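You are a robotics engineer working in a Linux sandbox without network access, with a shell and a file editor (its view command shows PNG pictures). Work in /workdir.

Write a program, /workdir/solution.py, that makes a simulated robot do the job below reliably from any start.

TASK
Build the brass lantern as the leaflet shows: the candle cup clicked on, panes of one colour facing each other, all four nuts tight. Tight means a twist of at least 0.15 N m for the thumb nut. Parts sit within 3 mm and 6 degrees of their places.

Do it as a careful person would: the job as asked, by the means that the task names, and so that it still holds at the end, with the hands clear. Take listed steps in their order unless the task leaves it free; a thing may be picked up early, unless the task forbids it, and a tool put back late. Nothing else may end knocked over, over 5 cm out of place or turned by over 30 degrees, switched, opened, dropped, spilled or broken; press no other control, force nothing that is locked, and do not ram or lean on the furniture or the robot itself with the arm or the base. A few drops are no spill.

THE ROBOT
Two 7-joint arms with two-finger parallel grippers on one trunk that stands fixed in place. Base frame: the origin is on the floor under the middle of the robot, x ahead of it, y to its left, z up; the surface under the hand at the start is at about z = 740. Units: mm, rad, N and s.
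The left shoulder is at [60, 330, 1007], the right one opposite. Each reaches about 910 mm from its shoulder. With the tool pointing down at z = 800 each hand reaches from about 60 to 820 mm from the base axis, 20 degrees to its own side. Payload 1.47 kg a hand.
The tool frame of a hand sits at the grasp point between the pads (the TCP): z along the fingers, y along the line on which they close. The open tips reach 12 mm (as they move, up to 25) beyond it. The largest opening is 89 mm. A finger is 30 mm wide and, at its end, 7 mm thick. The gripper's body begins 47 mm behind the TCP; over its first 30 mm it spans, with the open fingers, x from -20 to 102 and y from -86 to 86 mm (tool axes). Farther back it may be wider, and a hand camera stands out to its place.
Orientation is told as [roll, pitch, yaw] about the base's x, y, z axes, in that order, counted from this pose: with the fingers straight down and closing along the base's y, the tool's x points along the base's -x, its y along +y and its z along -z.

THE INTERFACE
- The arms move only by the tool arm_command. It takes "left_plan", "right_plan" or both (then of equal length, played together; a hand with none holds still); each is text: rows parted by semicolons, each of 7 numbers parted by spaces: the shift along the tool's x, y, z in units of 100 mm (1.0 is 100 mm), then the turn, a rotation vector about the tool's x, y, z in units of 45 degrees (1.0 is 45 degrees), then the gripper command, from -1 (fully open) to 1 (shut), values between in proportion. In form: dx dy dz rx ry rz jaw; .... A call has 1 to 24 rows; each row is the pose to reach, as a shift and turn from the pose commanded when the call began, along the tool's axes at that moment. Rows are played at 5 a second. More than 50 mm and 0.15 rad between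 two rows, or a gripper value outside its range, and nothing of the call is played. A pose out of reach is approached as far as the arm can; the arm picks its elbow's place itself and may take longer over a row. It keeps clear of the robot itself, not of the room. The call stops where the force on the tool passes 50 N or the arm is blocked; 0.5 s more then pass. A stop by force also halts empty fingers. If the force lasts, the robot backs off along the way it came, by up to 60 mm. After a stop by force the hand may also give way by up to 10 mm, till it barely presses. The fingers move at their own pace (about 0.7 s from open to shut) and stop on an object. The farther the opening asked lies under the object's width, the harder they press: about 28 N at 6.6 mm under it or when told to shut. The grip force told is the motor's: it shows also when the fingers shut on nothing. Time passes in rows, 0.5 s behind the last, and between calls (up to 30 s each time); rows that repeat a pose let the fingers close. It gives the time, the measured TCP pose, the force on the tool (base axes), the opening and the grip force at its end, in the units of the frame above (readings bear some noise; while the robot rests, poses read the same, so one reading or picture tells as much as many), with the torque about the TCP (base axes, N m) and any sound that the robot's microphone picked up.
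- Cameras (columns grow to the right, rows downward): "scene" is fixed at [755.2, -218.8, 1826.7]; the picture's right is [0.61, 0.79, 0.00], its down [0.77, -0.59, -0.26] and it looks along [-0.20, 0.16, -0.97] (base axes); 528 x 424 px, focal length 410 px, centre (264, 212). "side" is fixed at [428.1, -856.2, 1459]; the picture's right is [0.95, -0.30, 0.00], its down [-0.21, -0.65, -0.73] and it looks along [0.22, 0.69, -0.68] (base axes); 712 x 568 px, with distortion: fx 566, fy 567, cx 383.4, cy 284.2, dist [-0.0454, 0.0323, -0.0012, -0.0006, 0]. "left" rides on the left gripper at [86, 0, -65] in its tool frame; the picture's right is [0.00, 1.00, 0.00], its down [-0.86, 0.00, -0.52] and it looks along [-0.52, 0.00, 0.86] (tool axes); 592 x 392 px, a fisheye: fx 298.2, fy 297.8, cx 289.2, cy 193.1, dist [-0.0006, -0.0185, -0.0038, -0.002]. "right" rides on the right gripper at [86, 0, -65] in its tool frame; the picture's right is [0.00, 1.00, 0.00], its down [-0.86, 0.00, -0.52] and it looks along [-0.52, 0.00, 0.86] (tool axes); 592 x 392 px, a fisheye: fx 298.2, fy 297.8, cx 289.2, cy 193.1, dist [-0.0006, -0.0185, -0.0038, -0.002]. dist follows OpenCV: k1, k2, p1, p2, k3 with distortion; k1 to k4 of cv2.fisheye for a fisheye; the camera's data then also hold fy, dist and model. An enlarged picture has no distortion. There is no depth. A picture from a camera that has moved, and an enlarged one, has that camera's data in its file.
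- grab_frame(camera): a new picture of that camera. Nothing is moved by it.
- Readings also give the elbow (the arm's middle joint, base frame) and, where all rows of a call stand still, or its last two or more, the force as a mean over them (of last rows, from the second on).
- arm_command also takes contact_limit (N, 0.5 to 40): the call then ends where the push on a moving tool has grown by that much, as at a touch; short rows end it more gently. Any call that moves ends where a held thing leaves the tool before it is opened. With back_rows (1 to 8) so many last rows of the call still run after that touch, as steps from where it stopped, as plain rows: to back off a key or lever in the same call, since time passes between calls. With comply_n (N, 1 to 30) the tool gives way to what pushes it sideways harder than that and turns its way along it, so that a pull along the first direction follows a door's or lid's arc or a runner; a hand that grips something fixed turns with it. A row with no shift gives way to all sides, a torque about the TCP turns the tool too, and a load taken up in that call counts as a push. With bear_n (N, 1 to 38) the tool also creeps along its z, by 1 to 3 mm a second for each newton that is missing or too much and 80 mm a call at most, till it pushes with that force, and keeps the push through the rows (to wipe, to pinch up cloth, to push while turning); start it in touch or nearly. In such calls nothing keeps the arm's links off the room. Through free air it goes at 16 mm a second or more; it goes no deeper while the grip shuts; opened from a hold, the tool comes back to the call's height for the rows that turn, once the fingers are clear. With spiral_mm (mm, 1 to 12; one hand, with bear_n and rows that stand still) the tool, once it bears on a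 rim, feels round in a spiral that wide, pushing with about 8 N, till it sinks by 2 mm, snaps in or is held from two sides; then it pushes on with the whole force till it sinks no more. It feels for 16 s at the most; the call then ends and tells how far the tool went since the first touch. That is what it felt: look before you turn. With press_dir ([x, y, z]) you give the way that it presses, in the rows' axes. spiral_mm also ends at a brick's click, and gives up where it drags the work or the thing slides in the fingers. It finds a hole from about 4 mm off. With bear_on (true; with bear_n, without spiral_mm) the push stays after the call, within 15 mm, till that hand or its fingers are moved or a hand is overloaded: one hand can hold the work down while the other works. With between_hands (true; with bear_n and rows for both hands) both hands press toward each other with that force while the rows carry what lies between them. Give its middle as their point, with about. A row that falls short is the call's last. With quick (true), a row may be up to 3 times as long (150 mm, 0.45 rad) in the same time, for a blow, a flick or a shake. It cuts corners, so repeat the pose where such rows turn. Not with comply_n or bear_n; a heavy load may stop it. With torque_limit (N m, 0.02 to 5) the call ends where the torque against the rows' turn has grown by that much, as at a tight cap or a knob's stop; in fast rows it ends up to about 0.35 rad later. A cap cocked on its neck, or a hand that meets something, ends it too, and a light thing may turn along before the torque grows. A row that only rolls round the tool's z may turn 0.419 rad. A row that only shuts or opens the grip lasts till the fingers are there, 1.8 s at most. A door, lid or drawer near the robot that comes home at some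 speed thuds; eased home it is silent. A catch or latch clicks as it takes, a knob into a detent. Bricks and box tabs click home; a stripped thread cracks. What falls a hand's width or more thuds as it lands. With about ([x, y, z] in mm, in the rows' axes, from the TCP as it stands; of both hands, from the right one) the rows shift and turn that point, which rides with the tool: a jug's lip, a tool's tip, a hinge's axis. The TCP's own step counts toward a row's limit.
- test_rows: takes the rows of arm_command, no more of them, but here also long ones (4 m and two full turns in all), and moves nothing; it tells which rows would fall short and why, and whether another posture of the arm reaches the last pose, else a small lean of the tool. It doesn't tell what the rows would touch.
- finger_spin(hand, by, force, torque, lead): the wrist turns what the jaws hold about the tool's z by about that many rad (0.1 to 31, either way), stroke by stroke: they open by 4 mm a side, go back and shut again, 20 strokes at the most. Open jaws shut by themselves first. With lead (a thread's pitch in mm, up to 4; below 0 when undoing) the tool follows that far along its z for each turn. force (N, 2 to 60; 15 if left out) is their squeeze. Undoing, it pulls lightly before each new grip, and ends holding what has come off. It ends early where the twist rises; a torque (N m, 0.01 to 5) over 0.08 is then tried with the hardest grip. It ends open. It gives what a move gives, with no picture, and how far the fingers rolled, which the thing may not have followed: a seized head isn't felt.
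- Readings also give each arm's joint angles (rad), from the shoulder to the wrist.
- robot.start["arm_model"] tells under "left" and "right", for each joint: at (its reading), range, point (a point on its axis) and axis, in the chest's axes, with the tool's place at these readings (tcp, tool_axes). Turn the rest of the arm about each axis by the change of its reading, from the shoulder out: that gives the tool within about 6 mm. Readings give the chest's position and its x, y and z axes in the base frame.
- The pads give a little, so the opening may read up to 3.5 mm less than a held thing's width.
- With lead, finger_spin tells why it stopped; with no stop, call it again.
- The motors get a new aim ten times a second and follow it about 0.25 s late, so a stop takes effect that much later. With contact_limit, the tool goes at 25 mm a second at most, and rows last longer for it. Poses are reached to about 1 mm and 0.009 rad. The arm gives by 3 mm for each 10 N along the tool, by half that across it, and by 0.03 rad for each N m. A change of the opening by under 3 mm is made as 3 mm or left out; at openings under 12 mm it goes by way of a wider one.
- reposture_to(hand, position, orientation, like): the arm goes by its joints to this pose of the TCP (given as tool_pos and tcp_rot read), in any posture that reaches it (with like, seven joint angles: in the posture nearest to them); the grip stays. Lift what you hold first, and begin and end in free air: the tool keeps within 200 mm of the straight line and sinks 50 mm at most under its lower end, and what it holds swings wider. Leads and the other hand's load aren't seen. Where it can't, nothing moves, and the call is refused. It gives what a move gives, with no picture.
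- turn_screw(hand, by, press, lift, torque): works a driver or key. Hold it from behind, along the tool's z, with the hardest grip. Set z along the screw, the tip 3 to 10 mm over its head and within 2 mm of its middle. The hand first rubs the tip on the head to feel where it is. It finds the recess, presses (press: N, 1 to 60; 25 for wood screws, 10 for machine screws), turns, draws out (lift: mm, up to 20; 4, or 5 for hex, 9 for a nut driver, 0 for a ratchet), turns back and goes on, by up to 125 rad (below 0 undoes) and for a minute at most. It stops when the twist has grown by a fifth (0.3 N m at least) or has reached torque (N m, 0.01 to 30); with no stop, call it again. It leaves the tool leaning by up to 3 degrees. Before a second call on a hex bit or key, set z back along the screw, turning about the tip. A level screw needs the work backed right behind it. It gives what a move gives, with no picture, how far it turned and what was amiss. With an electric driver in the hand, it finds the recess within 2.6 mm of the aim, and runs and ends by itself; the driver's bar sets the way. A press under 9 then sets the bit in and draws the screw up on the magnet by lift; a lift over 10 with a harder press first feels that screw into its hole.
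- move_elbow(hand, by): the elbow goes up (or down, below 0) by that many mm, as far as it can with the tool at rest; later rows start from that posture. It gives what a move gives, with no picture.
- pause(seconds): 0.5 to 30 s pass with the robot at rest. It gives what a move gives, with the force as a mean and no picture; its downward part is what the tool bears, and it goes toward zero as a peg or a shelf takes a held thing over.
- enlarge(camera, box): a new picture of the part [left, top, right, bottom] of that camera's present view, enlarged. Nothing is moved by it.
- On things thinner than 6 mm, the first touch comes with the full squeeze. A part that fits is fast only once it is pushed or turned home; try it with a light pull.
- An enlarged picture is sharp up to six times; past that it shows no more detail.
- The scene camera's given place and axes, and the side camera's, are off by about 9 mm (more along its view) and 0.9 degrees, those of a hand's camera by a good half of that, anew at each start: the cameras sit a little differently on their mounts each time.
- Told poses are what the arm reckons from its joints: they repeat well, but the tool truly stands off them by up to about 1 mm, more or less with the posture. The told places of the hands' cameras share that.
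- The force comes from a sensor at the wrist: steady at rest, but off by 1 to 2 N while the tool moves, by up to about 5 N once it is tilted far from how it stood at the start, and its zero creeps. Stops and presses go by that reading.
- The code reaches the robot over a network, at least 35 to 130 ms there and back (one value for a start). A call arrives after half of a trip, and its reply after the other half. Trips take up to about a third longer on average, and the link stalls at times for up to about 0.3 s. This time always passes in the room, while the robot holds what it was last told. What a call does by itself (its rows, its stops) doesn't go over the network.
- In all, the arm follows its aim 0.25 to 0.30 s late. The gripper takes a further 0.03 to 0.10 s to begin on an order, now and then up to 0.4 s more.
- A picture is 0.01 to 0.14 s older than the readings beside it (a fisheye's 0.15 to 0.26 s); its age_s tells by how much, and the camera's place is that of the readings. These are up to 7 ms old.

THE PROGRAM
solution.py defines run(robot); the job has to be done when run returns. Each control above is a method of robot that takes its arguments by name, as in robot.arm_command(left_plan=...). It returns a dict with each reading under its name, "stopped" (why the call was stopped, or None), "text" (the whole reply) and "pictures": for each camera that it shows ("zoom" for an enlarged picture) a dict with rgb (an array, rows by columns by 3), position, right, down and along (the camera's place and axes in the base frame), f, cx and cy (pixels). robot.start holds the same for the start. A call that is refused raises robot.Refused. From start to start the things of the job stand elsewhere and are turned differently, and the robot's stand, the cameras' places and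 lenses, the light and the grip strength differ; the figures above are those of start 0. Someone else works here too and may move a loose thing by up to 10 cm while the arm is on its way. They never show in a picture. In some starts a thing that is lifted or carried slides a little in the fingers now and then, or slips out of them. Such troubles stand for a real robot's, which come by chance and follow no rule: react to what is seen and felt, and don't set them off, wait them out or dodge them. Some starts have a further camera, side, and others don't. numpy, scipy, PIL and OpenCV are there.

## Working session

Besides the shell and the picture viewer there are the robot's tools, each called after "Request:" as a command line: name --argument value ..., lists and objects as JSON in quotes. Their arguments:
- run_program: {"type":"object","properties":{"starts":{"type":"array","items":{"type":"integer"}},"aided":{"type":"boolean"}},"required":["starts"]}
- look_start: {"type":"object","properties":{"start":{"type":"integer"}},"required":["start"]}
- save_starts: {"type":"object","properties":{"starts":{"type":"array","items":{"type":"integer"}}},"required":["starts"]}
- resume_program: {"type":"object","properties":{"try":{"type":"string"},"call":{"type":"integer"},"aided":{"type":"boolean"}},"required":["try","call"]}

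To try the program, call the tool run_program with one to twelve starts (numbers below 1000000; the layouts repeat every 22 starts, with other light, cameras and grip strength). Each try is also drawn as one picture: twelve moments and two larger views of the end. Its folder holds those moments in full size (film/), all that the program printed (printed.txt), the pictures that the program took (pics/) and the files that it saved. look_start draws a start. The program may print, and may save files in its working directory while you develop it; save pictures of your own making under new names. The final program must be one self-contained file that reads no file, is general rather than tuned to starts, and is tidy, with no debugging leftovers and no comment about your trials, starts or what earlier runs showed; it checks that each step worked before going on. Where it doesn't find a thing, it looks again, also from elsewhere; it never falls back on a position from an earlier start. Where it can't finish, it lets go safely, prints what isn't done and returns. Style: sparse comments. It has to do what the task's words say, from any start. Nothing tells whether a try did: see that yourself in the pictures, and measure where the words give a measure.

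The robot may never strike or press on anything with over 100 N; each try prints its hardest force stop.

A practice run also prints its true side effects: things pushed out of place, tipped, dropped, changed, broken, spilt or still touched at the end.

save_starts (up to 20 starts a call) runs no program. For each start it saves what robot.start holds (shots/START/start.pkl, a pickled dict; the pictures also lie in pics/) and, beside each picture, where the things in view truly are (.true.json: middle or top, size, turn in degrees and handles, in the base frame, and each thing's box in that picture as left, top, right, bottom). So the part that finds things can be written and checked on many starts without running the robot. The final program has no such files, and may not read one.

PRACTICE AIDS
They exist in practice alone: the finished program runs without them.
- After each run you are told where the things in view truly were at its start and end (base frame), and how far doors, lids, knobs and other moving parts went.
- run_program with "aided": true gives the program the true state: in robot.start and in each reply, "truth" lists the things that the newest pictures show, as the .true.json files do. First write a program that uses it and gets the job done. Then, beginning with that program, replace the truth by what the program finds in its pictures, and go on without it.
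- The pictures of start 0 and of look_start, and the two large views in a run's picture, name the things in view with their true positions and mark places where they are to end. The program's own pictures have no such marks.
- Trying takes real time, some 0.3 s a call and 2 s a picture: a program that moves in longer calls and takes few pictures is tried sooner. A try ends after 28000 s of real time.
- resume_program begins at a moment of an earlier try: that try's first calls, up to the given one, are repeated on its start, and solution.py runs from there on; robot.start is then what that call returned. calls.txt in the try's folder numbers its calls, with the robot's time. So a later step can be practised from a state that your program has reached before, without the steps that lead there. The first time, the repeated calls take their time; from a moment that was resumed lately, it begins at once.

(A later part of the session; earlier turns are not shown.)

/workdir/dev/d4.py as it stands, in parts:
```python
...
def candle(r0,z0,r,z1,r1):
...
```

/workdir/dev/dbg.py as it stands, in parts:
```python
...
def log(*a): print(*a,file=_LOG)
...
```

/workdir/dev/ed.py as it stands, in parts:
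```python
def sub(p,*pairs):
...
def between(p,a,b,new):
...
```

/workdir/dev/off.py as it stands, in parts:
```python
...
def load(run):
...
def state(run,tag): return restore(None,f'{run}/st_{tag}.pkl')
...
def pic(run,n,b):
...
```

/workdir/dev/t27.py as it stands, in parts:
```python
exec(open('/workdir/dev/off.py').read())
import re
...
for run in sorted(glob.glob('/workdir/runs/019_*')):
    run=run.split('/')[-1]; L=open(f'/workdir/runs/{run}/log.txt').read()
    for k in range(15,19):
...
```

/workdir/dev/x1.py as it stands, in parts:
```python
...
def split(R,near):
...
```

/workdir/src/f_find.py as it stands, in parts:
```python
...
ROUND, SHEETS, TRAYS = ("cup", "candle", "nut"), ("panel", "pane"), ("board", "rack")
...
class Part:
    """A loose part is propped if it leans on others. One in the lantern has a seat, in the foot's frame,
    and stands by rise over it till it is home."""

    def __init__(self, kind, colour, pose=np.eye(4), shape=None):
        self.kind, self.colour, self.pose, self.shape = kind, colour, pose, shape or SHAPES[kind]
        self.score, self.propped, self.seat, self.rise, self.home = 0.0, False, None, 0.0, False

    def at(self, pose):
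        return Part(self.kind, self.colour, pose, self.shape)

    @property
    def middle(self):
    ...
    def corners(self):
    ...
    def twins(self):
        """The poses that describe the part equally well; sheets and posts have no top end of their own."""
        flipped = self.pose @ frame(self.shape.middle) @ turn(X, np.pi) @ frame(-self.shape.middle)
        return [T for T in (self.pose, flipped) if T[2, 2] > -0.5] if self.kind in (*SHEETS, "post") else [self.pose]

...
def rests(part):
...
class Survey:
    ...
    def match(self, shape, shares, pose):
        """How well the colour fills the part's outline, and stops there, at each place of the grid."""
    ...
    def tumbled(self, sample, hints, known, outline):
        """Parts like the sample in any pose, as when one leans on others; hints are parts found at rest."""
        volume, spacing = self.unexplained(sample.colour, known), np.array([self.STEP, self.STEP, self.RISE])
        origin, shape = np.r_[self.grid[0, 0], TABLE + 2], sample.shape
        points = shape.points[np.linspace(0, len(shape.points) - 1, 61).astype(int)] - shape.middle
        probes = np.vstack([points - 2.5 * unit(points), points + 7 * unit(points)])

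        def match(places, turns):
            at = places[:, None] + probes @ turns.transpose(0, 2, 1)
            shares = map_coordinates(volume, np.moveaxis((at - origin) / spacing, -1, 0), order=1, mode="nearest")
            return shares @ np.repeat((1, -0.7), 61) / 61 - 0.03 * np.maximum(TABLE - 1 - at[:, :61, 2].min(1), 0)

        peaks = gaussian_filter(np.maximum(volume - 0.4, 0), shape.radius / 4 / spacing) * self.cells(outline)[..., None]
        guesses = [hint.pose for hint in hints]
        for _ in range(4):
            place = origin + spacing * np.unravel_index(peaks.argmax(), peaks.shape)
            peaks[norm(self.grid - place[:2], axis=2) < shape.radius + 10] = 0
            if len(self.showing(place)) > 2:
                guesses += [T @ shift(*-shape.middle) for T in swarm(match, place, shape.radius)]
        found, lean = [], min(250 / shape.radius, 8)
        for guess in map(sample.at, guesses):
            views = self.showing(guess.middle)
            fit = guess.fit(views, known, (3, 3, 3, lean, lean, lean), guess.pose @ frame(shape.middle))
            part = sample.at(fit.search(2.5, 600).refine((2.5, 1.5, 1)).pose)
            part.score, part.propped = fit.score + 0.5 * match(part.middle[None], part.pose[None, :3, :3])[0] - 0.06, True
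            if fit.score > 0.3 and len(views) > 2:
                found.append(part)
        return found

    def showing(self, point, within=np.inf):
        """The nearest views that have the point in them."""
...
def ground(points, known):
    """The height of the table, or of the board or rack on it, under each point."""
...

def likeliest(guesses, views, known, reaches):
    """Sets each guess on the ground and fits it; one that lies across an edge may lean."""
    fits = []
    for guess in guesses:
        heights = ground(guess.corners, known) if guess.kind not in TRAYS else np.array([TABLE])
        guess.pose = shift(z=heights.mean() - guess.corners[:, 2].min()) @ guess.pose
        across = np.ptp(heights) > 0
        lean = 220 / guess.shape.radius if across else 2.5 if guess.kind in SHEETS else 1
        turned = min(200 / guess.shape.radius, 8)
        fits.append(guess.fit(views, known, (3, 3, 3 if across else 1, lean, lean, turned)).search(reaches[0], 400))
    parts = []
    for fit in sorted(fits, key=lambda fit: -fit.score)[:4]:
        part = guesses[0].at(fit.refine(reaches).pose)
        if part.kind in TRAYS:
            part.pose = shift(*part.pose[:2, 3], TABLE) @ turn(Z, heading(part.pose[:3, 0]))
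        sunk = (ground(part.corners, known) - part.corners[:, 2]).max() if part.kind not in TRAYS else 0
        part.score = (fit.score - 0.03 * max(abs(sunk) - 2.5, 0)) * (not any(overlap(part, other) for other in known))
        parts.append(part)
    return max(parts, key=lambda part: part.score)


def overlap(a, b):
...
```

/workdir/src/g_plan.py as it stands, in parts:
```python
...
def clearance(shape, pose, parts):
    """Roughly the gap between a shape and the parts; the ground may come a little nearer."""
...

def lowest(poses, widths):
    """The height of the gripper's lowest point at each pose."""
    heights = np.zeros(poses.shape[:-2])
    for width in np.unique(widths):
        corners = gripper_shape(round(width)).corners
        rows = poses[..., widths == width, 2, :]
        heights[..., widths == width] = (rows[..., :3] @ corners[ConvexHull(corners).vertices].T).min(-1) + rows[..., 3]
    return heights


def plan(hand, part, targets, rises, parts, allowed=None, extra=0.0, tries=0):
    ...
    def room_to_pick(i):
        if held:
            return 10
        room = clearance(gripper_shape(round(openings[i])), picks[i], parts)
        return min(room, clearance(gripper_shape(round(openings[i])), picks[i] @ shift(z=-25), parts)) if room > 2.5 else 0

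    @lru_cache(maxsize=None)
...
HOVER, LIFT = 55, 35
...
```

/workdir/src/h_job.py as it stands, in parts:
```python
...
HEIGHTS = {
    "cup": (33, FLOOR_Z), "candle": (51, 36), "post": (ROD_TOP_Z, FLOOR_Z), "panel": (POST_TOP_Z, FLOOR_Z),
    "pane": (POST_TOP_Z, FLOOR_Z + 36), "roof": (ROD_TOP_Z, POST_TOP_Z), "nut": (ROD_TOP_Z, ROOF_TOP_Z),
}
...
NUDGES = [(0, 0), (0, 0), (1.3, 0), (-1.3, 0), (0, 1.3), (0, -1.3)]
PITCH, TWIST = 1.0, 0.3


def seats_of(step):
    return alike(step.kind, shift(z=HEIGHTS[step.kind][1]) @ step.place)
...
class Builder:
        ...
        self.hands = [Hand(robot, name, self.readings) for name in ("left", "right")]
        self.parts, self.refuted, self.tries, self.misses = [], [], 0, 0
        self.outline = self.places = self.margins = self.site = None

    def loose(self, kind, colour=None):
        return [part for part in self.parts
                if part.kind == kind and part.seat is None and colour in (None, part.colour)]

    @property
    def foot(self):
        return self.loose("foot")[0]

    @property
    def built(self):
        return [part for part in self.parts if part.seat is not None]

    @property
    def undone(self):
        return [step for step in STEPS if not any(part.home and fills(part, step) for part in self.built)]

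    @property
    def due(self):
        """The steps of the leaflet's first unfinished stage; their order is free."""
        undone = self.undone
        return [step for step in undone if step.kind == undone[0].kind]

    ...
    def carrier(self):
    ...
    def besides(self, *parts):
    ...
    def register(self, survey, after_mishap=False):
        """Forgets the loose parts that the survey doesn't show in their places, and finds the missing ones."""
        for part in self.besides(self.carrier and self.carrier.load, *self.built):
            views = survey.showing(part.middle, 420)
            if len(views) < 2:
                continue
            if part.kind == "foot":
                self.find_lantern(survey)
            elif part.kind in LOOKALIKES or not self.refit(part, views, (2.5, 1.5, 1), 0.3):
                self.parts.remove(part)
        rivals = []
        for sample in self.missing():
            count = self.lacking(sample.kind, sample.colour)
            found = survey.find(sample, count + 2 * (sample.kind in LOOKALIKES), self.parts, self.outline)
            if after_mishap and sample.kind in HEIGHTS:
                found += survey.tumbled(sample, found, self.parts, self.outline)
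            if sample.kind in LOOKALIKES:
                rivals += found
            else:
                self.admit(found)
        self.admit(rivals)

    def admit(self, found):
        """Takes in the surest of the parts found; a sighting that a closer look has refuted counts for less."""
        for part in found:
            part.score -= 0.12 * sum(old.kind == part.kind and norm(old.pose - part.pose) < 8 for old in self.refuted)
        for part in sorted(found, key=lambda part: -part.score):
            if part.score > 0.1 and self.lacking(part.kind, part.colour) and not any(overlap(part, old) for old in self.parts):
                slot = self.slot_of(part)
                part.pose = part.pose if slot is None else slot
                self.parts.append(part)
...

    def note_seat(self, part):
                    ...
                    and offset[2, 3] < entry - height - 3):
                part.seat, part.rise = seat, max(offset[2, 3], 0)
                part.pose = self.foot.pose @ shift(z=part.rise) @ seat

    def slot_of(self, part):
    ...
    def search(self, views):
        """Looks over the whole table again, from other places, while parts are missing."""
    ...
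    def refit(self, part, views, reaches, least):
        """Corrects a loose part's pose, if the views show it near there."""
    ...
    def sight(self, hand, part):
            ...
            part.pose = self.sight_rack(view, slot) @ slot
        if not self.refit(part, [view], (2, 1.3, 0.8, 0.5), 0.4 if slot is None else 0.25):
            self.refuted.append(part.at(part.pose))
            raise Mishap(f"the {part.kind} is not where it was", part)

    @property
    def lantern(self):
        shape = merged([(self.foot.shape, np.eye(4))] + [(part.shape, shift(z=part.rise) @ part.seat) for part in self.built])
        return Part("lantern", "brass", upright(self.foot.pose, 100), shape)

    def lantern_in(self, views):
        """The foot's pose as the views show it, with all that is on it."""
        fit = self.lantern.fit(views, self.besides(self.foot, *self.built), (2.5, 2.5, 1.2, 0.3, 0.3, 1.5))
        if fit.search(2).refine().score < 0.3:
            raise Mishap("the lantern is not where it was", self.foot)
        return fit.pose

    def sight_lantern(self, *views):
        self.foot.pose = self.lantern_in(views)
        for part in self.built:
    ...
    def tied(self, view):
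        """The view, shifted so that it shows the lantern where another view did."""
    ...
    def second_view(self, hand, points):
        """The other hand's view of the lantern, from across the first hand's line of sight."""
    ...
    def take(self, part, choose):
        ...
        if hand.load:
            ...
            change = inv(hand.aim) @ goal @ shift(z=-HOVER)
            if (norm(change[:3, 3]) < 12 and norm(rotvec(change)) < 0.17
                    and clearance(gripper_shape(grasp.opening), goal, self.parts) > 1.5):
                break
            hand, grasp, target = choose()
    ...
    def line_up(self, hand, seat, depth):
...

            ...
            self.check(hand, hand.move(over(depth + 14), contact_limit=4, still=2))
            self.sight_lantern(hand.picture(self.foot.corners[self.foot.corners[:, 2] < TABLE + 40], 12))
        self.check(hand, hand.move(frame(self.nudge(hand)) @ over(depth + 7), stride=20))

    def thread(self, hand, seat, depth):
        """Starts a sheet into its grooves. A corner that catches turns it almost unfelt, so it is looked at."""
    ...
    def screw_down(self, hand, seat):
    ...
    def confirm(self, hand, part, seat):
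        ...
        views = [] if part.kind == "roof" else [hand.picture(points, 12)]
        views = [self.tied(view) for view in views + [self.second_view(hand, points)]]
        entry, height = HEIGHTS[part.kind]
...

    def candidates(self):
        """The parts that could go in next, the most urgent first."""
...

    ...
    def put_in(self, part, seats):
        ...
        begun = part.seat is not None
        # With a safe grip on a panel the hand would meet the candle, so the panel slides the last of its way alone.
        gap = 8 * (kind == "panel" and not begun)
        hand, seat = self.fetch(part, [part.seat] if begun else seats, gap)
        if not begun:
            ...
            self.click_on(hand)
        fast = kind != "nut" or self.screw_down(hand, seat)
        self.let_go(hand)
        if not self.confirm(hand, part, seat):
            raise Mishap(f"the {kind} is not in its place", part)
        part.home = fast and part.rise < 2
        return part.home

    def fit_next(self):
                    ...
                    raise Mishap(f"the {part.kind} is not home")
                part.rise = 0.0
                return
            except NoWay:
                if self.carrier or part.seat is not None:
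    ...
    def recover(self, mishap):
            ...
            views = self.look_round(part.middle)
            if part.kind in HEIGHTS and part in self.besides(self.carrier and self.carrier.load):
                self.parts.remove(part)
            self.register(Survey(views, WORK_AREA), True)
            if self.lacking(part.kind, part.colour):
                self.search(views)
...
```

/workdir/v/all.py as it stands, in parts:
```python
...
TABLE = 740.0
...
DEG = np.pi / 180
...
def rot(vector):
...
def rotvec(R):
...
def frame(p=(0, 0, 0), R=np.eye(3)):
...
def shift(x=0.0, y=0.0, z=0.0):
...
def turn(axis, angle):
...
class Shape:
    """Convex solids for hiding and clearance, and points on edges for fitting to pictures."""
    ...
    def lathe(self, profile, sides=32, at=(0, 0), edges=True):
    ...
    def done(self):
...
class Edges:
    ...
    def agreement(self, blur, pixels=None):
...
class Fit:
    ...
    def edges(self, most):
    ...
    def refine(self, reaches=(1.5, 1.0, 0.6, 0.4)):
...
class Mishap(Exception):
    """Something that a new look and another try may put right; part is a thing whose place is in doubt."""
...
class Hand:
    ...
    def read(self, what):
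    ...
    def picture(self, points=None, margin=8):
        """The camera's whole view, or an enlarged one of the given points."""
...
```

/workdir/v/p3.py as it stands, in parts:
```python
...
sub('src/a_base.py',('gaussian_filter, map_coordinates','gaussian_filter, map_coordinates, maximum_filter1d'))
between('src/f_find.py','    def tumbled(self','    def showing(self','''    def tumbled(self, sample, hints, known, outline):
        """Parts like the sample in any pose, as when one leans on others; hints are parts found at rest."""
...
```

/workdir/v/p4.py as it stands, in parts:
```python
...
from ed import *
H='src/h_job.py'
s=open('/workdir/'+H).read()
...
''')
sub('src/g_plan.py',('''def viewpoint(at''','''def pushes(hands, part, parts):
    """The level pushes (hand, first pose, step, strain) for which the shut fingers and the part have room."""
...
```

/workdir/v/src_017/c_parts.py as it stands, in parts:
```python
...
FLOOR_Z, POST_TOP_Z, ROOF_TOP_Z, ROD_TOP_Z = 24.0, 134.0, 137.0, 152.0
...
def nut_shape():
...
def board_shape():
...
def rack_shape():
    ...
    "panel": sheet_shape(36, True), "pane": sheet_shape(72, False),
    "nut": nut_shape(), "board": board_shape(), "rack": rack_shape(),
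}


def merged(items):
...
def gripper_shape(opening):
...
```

View /workdir/v/a.png

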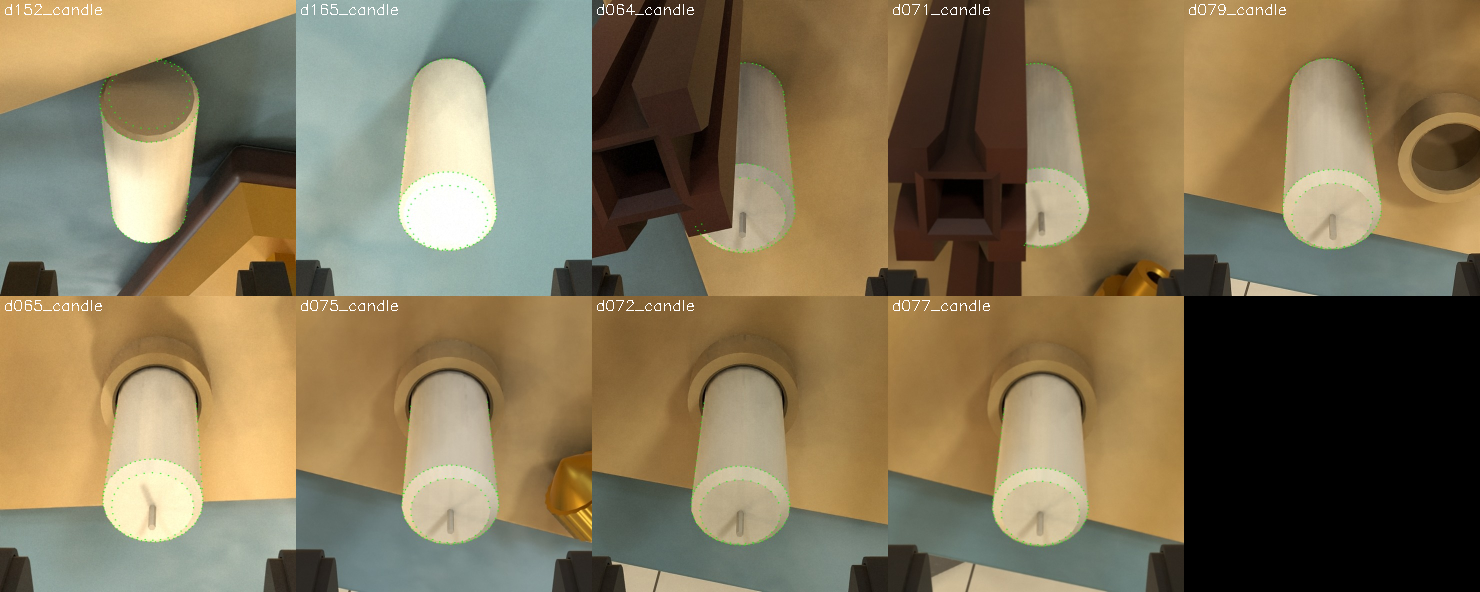

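```bash
cd /workdir; rm -rf v/src_019; cp -r src v/src_019; cat > v/e.py <<'E'
exec(open('/workdir/dev/ed.py').read())
sub('src/c_parts.py',
('''    "nut": nut_shape(), "board": board_shape(), "rack": rack_shape(),
''','''    "nut": nut_shape(), "board": board_shape(), "rack": rack_shape(),
    "wick": Shape(0.3).lathe([(0.8, 60.5), (0.8, 66)], 8).done(),
    "thread": Shape(0.5).lathe([(3, ROOF_TOP_Z), (3, 150.4), (2, ROD_TOP_Z)], 16).done(),
'''))
sub('src/f_find.py',
('''    and stands by rise over it till it is home."""
''','''    and stands by rise over it; the cup and the nuts are home only once they are fast."""
'''),
("self.seat, self.rise, self.home = 0.0, False, None, 0.0, False","self.seat, self.rise, self.fast = 0.0, False, None, 0.0, False"),
('''    @property
    def gripped(self):''','''    @property
    def home(self):
        return self.seat is not None and self.rise == 0 and (self.fast or self.kind not in ("cup", "nut"))

    @property
    def flipped(self):
        return self.pose @ frame(self.shape.middle) @ turn(X, np.pi) @ frame(-self.shape.middle)

    @property
    def gripped(self):'''),
('''        flipped = self.pose @ frame(self.shape.middle) @ turn(X, np.pi) @ frame(-self.shape.middle)
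        return [T for T in (self.pose, flipped) if''','''        return [T for T in (self.pose, self.flipped) if'''),
('''            part.score, part.propped = fit.score + 0.5 * match(part.middle[None], part.pose[None, :3, :3])[0] - 0.06, True
''','''            part.score = fit.score + 0.5 * match(part.middle[None], part.pose[None, :3, :3])[0] - 0.06
            part.score, part.propped = part.score - 0.03 * max(sunk(part, known) - 2.5, 0), True
'''),
('''def likeliest(guesses''','''def sunk(part, known):
    return (ground(part.corners, known) - part.corners[:, 2]).max() if part.kind not in TRAYS else 0


def likeliest(guesses'''),
('''        guess.pose = shift(z=heights.mean() - guess.corners[:, 2].min()) @ guess.pose
        across = np.ptp(heights) > 0
''','''        across = np.ptp(heights) > 0
        if not across or abs(sunk(guess, known)) > 2.5:
            guess.pose = shift(z=heights.mean() - guess.corners[:, 2].min()) @ guess.pose
'''),
('''        sunk = (ground(part.corners, known) - part.corners[:, 2]).max() if part.kind not in TRAYS else 0
        part.score = (fit.score - 0.03 * max(abs(sunk) - 2.5, 0)) * (not any(overlap(part, other) for other in known))
''','''        free = not any(overlap(part, other) for other in known)
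        part.score = free * (fit.score - 0.03 * max(abs(sunk(part, known)) - 2.5, 0))
'''))
sub('src/g_plan.py',
('''def lowest(poses''','''def approach_room(opening, pose, parts):
    """The least gap that the open gripper has on its way in."""
    room = np.inf
    for back in np.linspace(0, HOVER, 5):
        if room > 1.5:
            room = min(room, clearance(gripper_shape(round(opening)), pose @ shift(z=-back), parts))
    return room


def lowest(poses'''),
('''        if held:
            return 10
        room = clearance(gripper_shape(round(openings[i])), picks[i], parts)
        return min(room, clearance(gripper_shape(round(openings[i])), picks[i] @ shift(z=-25), parts)) if room > 2.5 else 0
''','''        return 10 if held else approach_room(openings[i], picks[i], parts)
'''))
sub('src/h_job.py',
('''PITCH, TWIST = 1.0, 0.3
''','''PITCH, TWIST = 1.0, 0.3
# With a safe grip on a panel the hand would meet the candle. So it slides this far alone, or its pane pushes it home.
PANEL_GAP = 8
'''),
('''                found += survey.tumbled(sample, found, self.parts, self.outline)
''','''                found += survey.tumbled(sample, found, self.parts, self.outline)
                found += self.on_lantern(sample, survey.showing(self.foot.middle))
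'''),
('''    def admit(self, found):''','''    def on_lantern(self, sample, views):
        """Brass parts in a seat or lying on the foot or the roof, where their colour doesn't give them away."""
        if sample.colour != "brass" or len(views) < 3:
            return []
        base = self.foot.pose @ shift(z=ROOF_TOP_Z if sample.kind == "nut" else FLOOR_Z)
        fits = [sample.at(base @ shift(*0.6 * rod) @ pose).fit(views, self.parts, (11, 11, 0.5, 1, 1, 4)).search(3)
                for rod in RODS for pose in rests(sample)]
        fits = [sample.at(fit.pose).fit(views, self.parts, (2, 2, 1, 3, 3, 4)).search(1.5, 400).refine()
                for fit in sorted(fits, key=lambda fit: -fit.score)[:10]]
        fits += [self.seat_fit(sample, seats_of(step)[0], views) for step in self.due if step.kind == sample.kind]
        found = [sample.at(fit.pose) for fit in fits]
        for part, fit in zip(found, fits):
            part.score, part.propped = fit.score + 0.15, True
        return [part for part in found if part.score > 0.5]

    def admit(self, found):'''),
('''                part.seat, part.rise = seat, max(offset[2, 3], 0)
                part.pose = self.foot.pose @ shift(z=part.rise) @ seat
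''','''                self.seat(part, seat, pose)

    def seat(self, part, seat, pose):
        rise = (pose - self.foot.pose @ seat)[2, 3]
        part.seat, part.rise = seat, rise * (rise > 2.5 + PANEL_GAP * (part.kind == "panel"))
        part.pose = self.foot.pose @ shift(z=part.rise) @ seat

    def seat_fit(self, part, seat, views):
        """The best fit of the part in the seat, at any height."""
        entry, height = HEIGHTS[part.kind]
        fits = [part.at(self.foot.pose @ shift(z=rise) @ seat).fit(views, self.besides(part), (0.5, 0.5, 1.5, 0.3, 0.3, 1))
                for rise in np.arange(0, entry - height - 2, 4)]
        if fits[0].search(1, 200).refine().score > 0.45 and part.kind != "nut":
            return fits[0]
        return max([fits[0]] + [fit.search(1, 200).refine() for fit in fits[1:]], key=lambda fit: fit.score)

    def seen_in(self, part, seat, views):
        """Whether the views show the part in the seat; notes how far down it is."""
        fit = self.seat_fit(part, seat, views)
        if fit.score > 0.25:
            self.seat(part, seat, fit.pose)
        return fit.score > 0.25
'''),
('''        if not self.refit(part, [view], (2, 1.3, 0.8, 0.5), 0.4 if slot is None else 0.25):
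            self.refuted.append(part.at(part.pose))
            raise Mishap(f"the {part.kind} is not where it was", part)
''','''        if not self.refit(part, [view], (2, 1.3, 0.8, 0.5), 0.4 if slot is None else 0.25):
            self.refuted.append(part.at(part.pose))
            raise Mishap(f"the {part.kind} is not where it was", part)
        if part.kind == "candle" and self.wick_sign(view, part.flipped) > self.wick_sign(view, part.pose):
            part.pose = part.flipped

    def wick_sign(self, view, pose):
        """Over 0 if the view shows a wick on a candle in that pose, under 0 if it shows that there is none."""
        fit = Part("wick", "white", pose).fit([view], self.parts, (0.5, 0.5, 0.5, 0, 0, 0)).search(0.6, 400)
        return sum(e.agreement(0.1).sum() - 0.2 * len(e.index) for e, _ in fit.edges(100))

    def sight_thread(self, hand, seat):
        """The roof has play on the rods, so a nut is aimed by its own rod."""
        rod = Part("thread", "brass", self.foot.pose @ shift(*seat[:2, 3]))
        fit = rod.fit([hand.picture(rod.corners, 25)], self.parts, (1.2, 1.2, 0.3, 0, 0, 0)).search(1).refine()
        if fit.score > 0.25:
            self.foot.pose = fit.pose @ shift(*-seat[:2, 3])
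'''),
('''            if (norm(change[:3, 3]) < 12 and norm(rotvec(change)) < 0.17
                    and clearance(gripper_shape(grasp.opening), goal, self.parts) > 1.5):
''','''            if norm(change[:3, 3]) < 12 and norm(rotvec(change)) < 0.17 and approach_room(grasp.opening, goal, self.parts) > 1.5:
'''),
('''            self.sight_lantern(hand.picture(self.foot.corners[self.foot.corners[:, 2] < TABLE + 40], 12))
''','''            self.sight_lantern(hand.picture(self.foot.corners[self.foot.corners[:, 2] < TABLE + 40], 12))
        elif hand.load.kind == "nut":
            self.sight_thread(hand, seat)
'''),
('''        # With a safe grip on a panel the hand would meet the candle, so the panel slides the last of its way alone.
        gap = 8 * (kind == "panel" and not begun)
''','''        gap = PANEL_GAP * (kind == "panel")
'''),
('''        fast = kind != "nut" or self.screw_down(hand, seat)
''','''        part.fast = kind != "nut" or self.screw_down(hand, seat)
'''),
('''        part.home = fast and part.rise < 2
''',''),
('''                part.rise = 0.0
                return
''','''                return
'''),
('''            if part.kind in HEIGHTS and part in self.besides(self.carrier and self.carrier.load):
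                self.parts.remove(part)
''','''            if part.kind in HEIGHTS and part in self.besides(self.carrier and self.carrier.load):
                if part.seat is None or not self.seen_in(part, part.seat, views):
                    self.parts.remove(part)
'''))
between('src/h_job.py','''        views = [self.tied(view) for view in views + [self.second_view(hand, points)]]''','''    def candidates(''','''        return self.seen_in(part, seat, [self.tied(view) for view in views + [self.second_view(hand, points)]])

''')
E
python3 v/e.py; cat > dev/t29.py <<'E'
exec(open('/workdir/dev/off.py').read())
import re
for f in sorted(glob.glob('/workdir/runs/01[4-9]*/d*_candle.jpg')):
    run=f.split('/')[-2]; n=int(f.split('/')[-1][1:4])
    try:
        sts=[]
        for s in glob.glob(f'/workdir/runs/{run}/st_*.pkl'):
            m=pickle.load(open(s,'rb'))['n']
            if m<=n and 'reg' not in s: sts.append((m,s.split('st_')[-1][:-4]))
        b=state(run,max(sts)[1]); v=pic(run,n,b)
    except Exception as e: print(run,n,'skip',repr(e)[:50]); continue
    L=open(f'/workdir/runs/{run}/log.txt').read(); k=sorted(glob.glob(f'/workdir/runs/{run}/d*_candle.jpg')).index(f)
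    m=re.findall(r'  sight candle (\[.*?\]) R(\[.*?\]).*tilt (\d+)',L)[k]
    c=b.loose('candle')[0]; c.pose=frame(eval(m[0]),rot(np.array(eval(m[1]))*DEG))
    print(run,n,'true tilt',m[2],'top %.1f flipped %.1f'%(b.wick_sign(v,c.pose),b.wick_sign(v,c.flipped)))
E
python3 dev/t29.py
```

```text
014_start10 58 skip AttributeError("property 'home' of 'Part' object h
014_start11 58 skip AttributeError("property 'home' of 'Part' object h
014_start2 58 skip AttributeError("property 'home' of 'Part' object h
014_start4 58 skip AttributeError("property 'home' of 'Part' object h
014_start7 67 skip AttributeError("property 'home' of 'Part' object h
014_start8 115 skip AttributeError("property 'home' of 'Part' object h
014_start9 88 skip AttributeError("property 'home' of 'Part' object h
016_start11 59 true tilt 0 top 21.4 flipped 0.0
016_start12 72 true tilt 0 top 20.9 flipped 0.0
016_start2 70 true tilt 0 top 23.6 flipped 0.0
016_start4 59 true tilt 0 top 35.9 flipped 0.0
016_start5 58 true tilt 0 top 33.1 flipped 0.0
016_start7 68 true tilt 0 top 26.4 flipped 0.0
016_start8 109 true tilt 0 top 22.5 flipped 0.0
016_start9 72 true tilt 0 top 27.6 flipped 0.0
018_start0 97 true tilt 0 top 32.3 flipped 0.0
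018_start1 98 true tilt 0 top 9.4 flipped 0.0
018_start10 97 true tilt 0 top 7.6 flipped 0.0
018_start11 99 true tilt 0 top 25.1 flipped 0.0
018_start3 95 true tilt 0 top 28.4 flipped 0.0
018_start4 95 true tilt 0 top 34.9 flipped 0.0
018_start5 97 true tilt 0 top 26.7 flipped 0.0
018_start6 96 true tilt 4 top -14.3 flipped 0.0
018_start8 122 true tilt 0 top 23.7 flipped 0.0
018_start9 97 true tilt 0 top 28.2 flipped 0.0
019_start22 64 true tilt 0 top 31.7 flipped 0.0
019_start23 152 true tilt 90 top -15.8 flipped 0.0
019_start23 165 true tilt 180 top -19.1 flipped 0.0
019_start24 71 true tilt 0 top 28.8 flipped 0.0
019_start25 79 true tilt 0 top 14.2 flipped 0.0
019_start26 65 true tilt 0 top 34.0 flipped 0.0
019_start35 75 true tilt 0 top 15.9 flipped 0.0
019_start36 72 true tilt 0 top 29.1 flipped 0.0
019_start39 77 true tilt 0 top 12.9 flipped 0.0
```

```bash
cd /workdir; ls; ls dev src; wc -l src/*; cat src/a_base.py src/b_shape.py src/c_parts.py
```

```text
__pycache__
dev
pics
runs
shots
solution.py
src
start0
v
dev:
ba.py
build.sh
cam.py
d1.py
d2.py
d3.py
d4.py
dbg.py
dbg0.py
dims.py
e1.py
e2.py
e3.py
e4.py
e5.py
e6.py
e7.py
e8.py
ed.py
inject.py
m.py
off.py
ortho.py
pn.py
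t1.py
t10.py
t11.py
t12.py
t13.py
t14.py
t15.py
t16.py
t17.py
t18.py
t19.py
t2.py
t20.py
t21.py
t22.py
t23.py
t24.py
t25.py
t26.py
t27.py
t28.py
t29.py
t3.py
t4.py
t5.py
t6.py
t7.py
t8.py
t9.py
trace.py
x0.py
x1.py

src:
a_base.py
b_shape.py
c_parts.py
d_fit.py
e_hand.py
f_find.py
g_plan.py
h_job.py
    83 src/a_base.py
    82 src/b_shape.py
   138 src/c_parts.py
   208 src/d_fit.py
   238 src/e_hand.py
   306 src/f_find.py
   192 src/g_plan.py
   835 src/h_job.py
  2082 total
"""Builds the brass lantern: cup, candle, posts, pierced panels, panes, roof, thumb nuts."""
from collections import namedtuple
from contextlib import suppress
from copy import copy
from functools import lru_cache
from itertools import product, takewhile

import cv2
import numpy as np
from numpy.linalg import inv, norm
from scipy.ndimage import gaussian_filter, map_coordinates, maximum_filter1d
from scipy.optimize import least_squares
from scipy.spatial import ConvexHull, cKDTree
from scipy.spatial.distance import cdist
from scipy.spatial.transform import Rotation

TABLE = 740.0
BOARD = 749.0
X, Y, Z = np.eye(3)
DEG = np.pi / 180
RANDOM = np.random.default_rng(0)


# ---------------------------------------------------------------- geometry

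def rot(vector):
    return Rotation.from_rotvec(vector).as_matrix()


def rotvec(R):
    return Rotation.from_matrix(R[:3, :3]).as_rotvec()


def frame(p=(0, 0, 0), R=np.eye(3)):
    T = np.eye(4)
    T[:3, :3], T[:3, 3] = R, p
    return T


def rigid(T):
    u, _, vt = np.linalg.svd(T[:3, :3])
    return frame(T[:3, 3], u @ vt)


def shift(x=0.0, y=0.0, z=0.0):
    return frame((x, y, z))


def turn(axis, angle):
    return frame(R=rot(axis * angle))


def apply(T, points):
    return np.asarray(points, float) @ T[:3, :3].T + T[:3, 3]


def unit(v):
    return v / (norm(v, axis=-1, keepdims=True) + 1e-12)


def dot(a, b):
    return (a * b).sum(-1)


def wrap(angle, period=2 * np.pi):
    return (angle + period / 2) % period - period / 2


def heading(v):
    return np.arctan2(v[1], v[0])


def upright(T, height=0.0):
    """The pose without its tilt, taken out about the point at that height."""
    return frame(apply(T, height * Z) - height * Z) @ turn(Z, heading(T[:3, 0]))


def between(a, b):
    """The shortest rotation vector that takes direction a to direction b."""
    axis = np.cross(a, b)
    return unit(axis) * np.arctan2(norm(axis), a @ b)


# ---------------------------------------------------------------- shapes

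class Shape:
    """Convex solids for hiding and clearance, and points on edges for fitting to pictures."""

    def __init__(self, spacing=1.5):
        self.spacing = spacing
        self.solids, self.rows = [], []

    def line(self, a, b, left, right=None, smooth=False):
        a, b = np.asarray(a, float), np.asarray(b, float)
        count = int(norm(b - a) / self.spacing + 0.8)
        for t in (np.arange(count) + 0.5) / count:
            self.rows.append([*(a + (b - a) * t), *unit(b - a), *left, *(left if right is None else right), smooth])

    def loop(self, points, normal):
        for a, b in zip(points, np.roll(points, -1, 0)):
            self.line(a, b, normal)

    def stack(self, levels, edges=True):
        """A solid through a pile of polygons, each counter-clockwise seen from the next."""
        levels = np.asarray(levels, float)
        axis = unit(np.cross(levels[0, 1] - levels[0, 0], levels[0, 2] - levels[0, 1]))
        along = np.roll(levels, -1, 1) - levels
        faces = unit(np.cross(along[:-1], levels[1:] - levels[:-1]))
        count = levels.shape[1]
        for low, high, sides in zip(levels, levels[1:], faces):
            if (high[0] - low[0]) @ axis > 0.01:
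                step = max(1, count // 16)
                normals = np.vstack([sides[::step], -axis, axis])
                corners = np.vstack([low[::step], high[::step]])
                self.solids.append((normals, (np.vstack([low, high]) @ normals.T).max(0), corners))
        if edges:
            caps = np.concatenate([np.tile(-axis, (1, count, 1)), faces, np.tile(axis, (1, count, 1))])
            for i, level in enumerate(levels):
                for j in range(count):
                    under, over = caps[i, j], caps[i + 1, j]
                    self.line(level[j], level[j] + along[i, j], under, over, under @ over > 0.9)
                    if i < len(faces):
                        beside = faces[i, j - 1]
                        self.line(level[j], levels[i + 1, j], beside, over, beside @ over > 0.8)
        return self

    def lathe(self, profile, sides=32, at=(0, 0), edges=True):
        return self.stack([polygon(r, z, sides, at) for r, z in profile], edges)

    def box(self, low, high, edges=False):
        (a, b, c), (d, e, f) = np.minimum(low, high), np.maximum(low, high)
        return self.stack([[(a, b, z), (d, b, z), (d, e, z), (a, e, z)] for z in (c, f)], edges)

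    def done(self):
        rows = np.array(self.rows, float).reshape(-1, 13)
        self.points, self.tangents, self.left, self.right = (rows[:, i:i + 3] for i in (0, 3, 6, 9))
        self.smooth = rows[:, 12] > 0
        self.corners = np.vstack([solid[2] for solid in self.solids])
        halves = np.vstack([(c + np.roll(c, k, 0)) / 2 for _, _, c in self.solids for k in (1, len(c) // 2)])
        self.hull = np.vstack([self.corners, halves, self.points[::4]])
        self.middle = (self.corners.min(0) + self.corners.max(0)) / 2
        self.radius = norm(self.corners - self.middle, axis=1).max()
        return self

    def hides(self, eye, points):
        hidden = np.zeros(len(points), bool)
        for normals, offsets, _ in self.solids:
            gap = offsets - 0.15 - normals @ eye
            rate = (points - eye) @ normals.T
            with np.errstate(divide="ignore", invalid="ignore"):
                t = gap / rate
            enter = np.where(rate < 0, t, 0).max(1)
            hidden |= np.maximum(enter, 0) < np.minimum(np.where(rate > 0, t, 1).min(1), 1)
        return hidden

    def distance(self, points):
        return np.min([(points @ normals.T - offsets).max(1) for normals, offsets, _ in self.solids], 0)


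def polygon(r, z, sides=32, at=(0, 0)):
    angles = (np.arange(sides) + 0.5) * 2 * np.pi / sides
    r = r / np.cos(np.pi / sides) if sides == 4 else r
    return np.c_[at[0] + r * np.cos(angles), at[1] + r * np.sin(angles), np.full(sides, z)]


RODS = np.array([(50, 50), (50, -50), (-50, 50), (-50, -50)], float)
RING, PEGS = (-85, 72), list(product((5, 75), (67, 133)))
HOLDERS = [(x, y) for x in (-99, -33, 33, 99) for y in (-60, 60)]
FLOOR_Z, POST_TOP_Z, ROOF_TOP_Z, ROD_TOP_Z = 24.0, 134.0, 137.0, 152.0


def foot_shape():
    shape = Shape(2).lathe([(69.9, 3.2), (69.9, 9.2)], 4).lathe([(68.1, 12.1), (63, FLOOR_Z)], 4)
    shape.box((-60, -60, 0), (60, 60, 12))
    for at in RODS:
        shape.lathe([(3, FLOOR_Z), (3, 131.8)], 4, at).lathe([(3, 131.8), (3, 150.4), (2, ROD_TOP_Z)], 16, at)
    return shape.lathe([(4, FLOOR_Z), (4, 31.8), (2.8, 33)], 16).done()


def cup_shape():
    shape = Shape().lathe([(19, 0), (19, 10)]).lathe([(13.5, 10), (13.5, 27)])
    shape.loop(polygon(11.9, 27), Z)
    return shape.done()


def post_shape():
    shape = Shape().lathe([(9, 0), (9, 110)], 4, edges=False)
    for quarter in range(4):
        R = rot(Z * quarter * np.pi / 2)
        shape.line(R @ [9, 9, 0], R @ [9, 9, 110], R @ X, R @ Y)
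        for side in (1, -1):
            shape.line(R @ [9, 2 * side, 5], R @ [9, 2 * side, 105], R @ X)
        for z, out in ((0, -Z), (110, Z)):
            shape.line(R @ [5.5, -3.75, z], R @ [5.5, 3.75, z], out)
            shape.line(R @ [4.45, -4.45, z], R @ [4.45, 4.45, z], out)
            for side in (1, -1):
                mouth = R @ [9, 3.75 * side, z]
                shape.line(mouth, R @ [9, 9 * side, z], R @ X, out)
                shape.line(mouth, R @ [9, 2 * side, z] - 5 * out, R @ X)
                shape.line(mouth, R @ [5.5, 3.75 * side, z], out)
    return shape.done()


def sheet_shape(height, pierced):
    outline = [(-42.5, 0), (42.5, 0), (44, 5), (44, height - 5),
               (42.5, height), (-42.5, height), (-44, height - 5), (-44, 5)]
    shape = Shape(2).stack([[(x, y, z) for x, z in outline] for y in (1.5, -1.5)])
    for x in np.arange(-28, 29, 14) if pierced else ():
        for y in (1.5, -1.5):
            shape.loop(np.array([(x - 4.5, y, 18), (x, y, 8), (x + 4.5, y, 18), (x, y, 28)]), unit(y * Y))
    return shape.done()


def roof_shape():
    shape = Shape(2).lathe([(64, 0), (64, 3)], 4)
    for at in RODS:
        shape.loop(polygon(4, 3, 16, at), Z)
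    shape.lathe([(34, 3), (33.5, 20), (30, 30), (23, 38), (11, 45)], 16, edges=False)
    return shape.lathe([(12, 45), (12, 67.3), (6, 72), (0.5, 74)]).done()


def nut_shape():
    shape = Shape().lathe([(7.4, 0), (7.4, 12)]).lathe([(12.4, 12), (12.4, 24)]).lathe([(11, 24), (1, 33)])
    shape.loop(polygon(3.8, 0, 16), -Z)
    return shape.done()


def board_shape():
    shape = Shape(3).box((-125, -160, 0), (125, 160, 9), edges=True).lathe([(14.5, 9), (14.5, 22)], 16, RING)
    shape.loop(polygon(11, 22, 16, RING), Z)
    for at in PEGS:
        shape.lathe([(3, 9), (3, 45)], 4, at, edges=False)
    return shape.done()


def rack_shape():
    shape = Shape(4).box((-125, -125, 0), (125, 125, 9), edges=True)
    for x, y in HOLDERS:
        shape.box((x - 6, y - 49, 9), (x + 6, y + 49, 23), edges=True)
    return shape.done()


SHAPES = {
    "foot": foot_shape(), "cup": cup_shape(), "post": post_shape(), "roof": roof_shape(),
    "candle": Shape().lathe([(8.5, 0), (10.5, 2), (10.5, 58), (8.5, 60)]).done(),
    "panel": sheet_shape(36, True), "pane": sheet_shape(72, False),
    "nut": nut_shape(), "board": board_shape(), "rack": rack_shape(),
    "wick": Shape(0.3).lathe([(0.8, 60.5), (0.8, 66)], 8).done(),
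    "thread": Shape(0.5).lathe([(3, ROOF_TOP_Z), (3, 150.4), (2, ROD_TOP_Z)], 16).done(),
}


def merged(items):
    """One shape out of several (shape, pose) pairs."""
    whole = Shape()
    whole.rows = np.vstack([np.c_[apply(T, s.points), np.hstack([v @ T[:3, :3].T for v in (s.tangents, s.left, s.right)]),
                                  s.smooth] for s, T in items])
    for shape, T in items:
        for normals, offsets, corners in shape.solids:
            turned = normals @ T[:3, :3].T
            whole.solids.append((turned, offsets + turned @ T[:3, 3], apply(T, corners)))
    return whole.done()


def tip_depth(opening):
    """How far the fingertips reach beyond the TCP."""
    return np.sqrt(55 ** 2 - (opening / 2 - 9) ** 2) - 29.9


@lru_cache(maxsize=None)
def gripper_shape(opening):
    shape, tip, y = Shape(), tip_depth(opening), opening / 2
    for side in (1, -1):
        shape.box((-15, side * y, tip - 38), (15, side * (y + 7), tip))
        shape.box((-9, side * y, tip - 38), (9, side * (y + 13), tip - 9))
        link = [(y + 1, tip - 37), (y + 16, tip - 38), (51 + 0.8 * y, tip - 60 - 0.4 * y),
                (51 + 0.8 * y, tip - 74 - 0.3 * y), (45, -92), (min(y + 1, 22), -47)]
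        shape.stack([[(x, side * v, z) for v, z in link[::-side]] for x in (16, -16)], edges=False)
    shape.stack([[(-x, -51, z), (x, -51, z), (x, 51, z), (-x, 51, z)] for x, z in ((38, -155), (24, -47))], edges=False)
    shape.lathe([(95, -300), (95, -215), (48, -190), (48, -155)], 8, edges=False)
    for half, outline in ((15, [(72, -78), (97, -64), (108, -88), (88, -102)]),
                          (6, [(32, -114), (78, -86), (84, -96), (32, -128)])):
        shape.stack([[(x, v, z) for x, z in outline] for v in (-half, half)], edges=False)
    return shape.done()


@lru_cache(maxsize=None)
def finger_shape(opening):
    """What of the gripper can hide things from its own camera."""
    shape = Shape()
    shape.solids = gripper_shape(opening).solids[:7]
    return shape.done()


def finger_outline():
    """The edges of the wide open fingers that their camera sees against the room."""
    shape, y = Shape(0.7).box((-1, -1, -1), (1, 1, 1)), 44.42
    for side in (1, -1):
        for line in (((15, y + 6.9, 2), (15, y + 6.9, 8)), ((15, y + 2, 9.7), (15, y + 5.5, 9.7)),
                     ((-10, y, 10.5), (10, y, 10.5)), ((-15.1, y, -20), (-15.1, y, 7))):
            shape.line(*np.array(line) * [1, side, 1], X)
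    shape.done().radius = 50
    return shape
```

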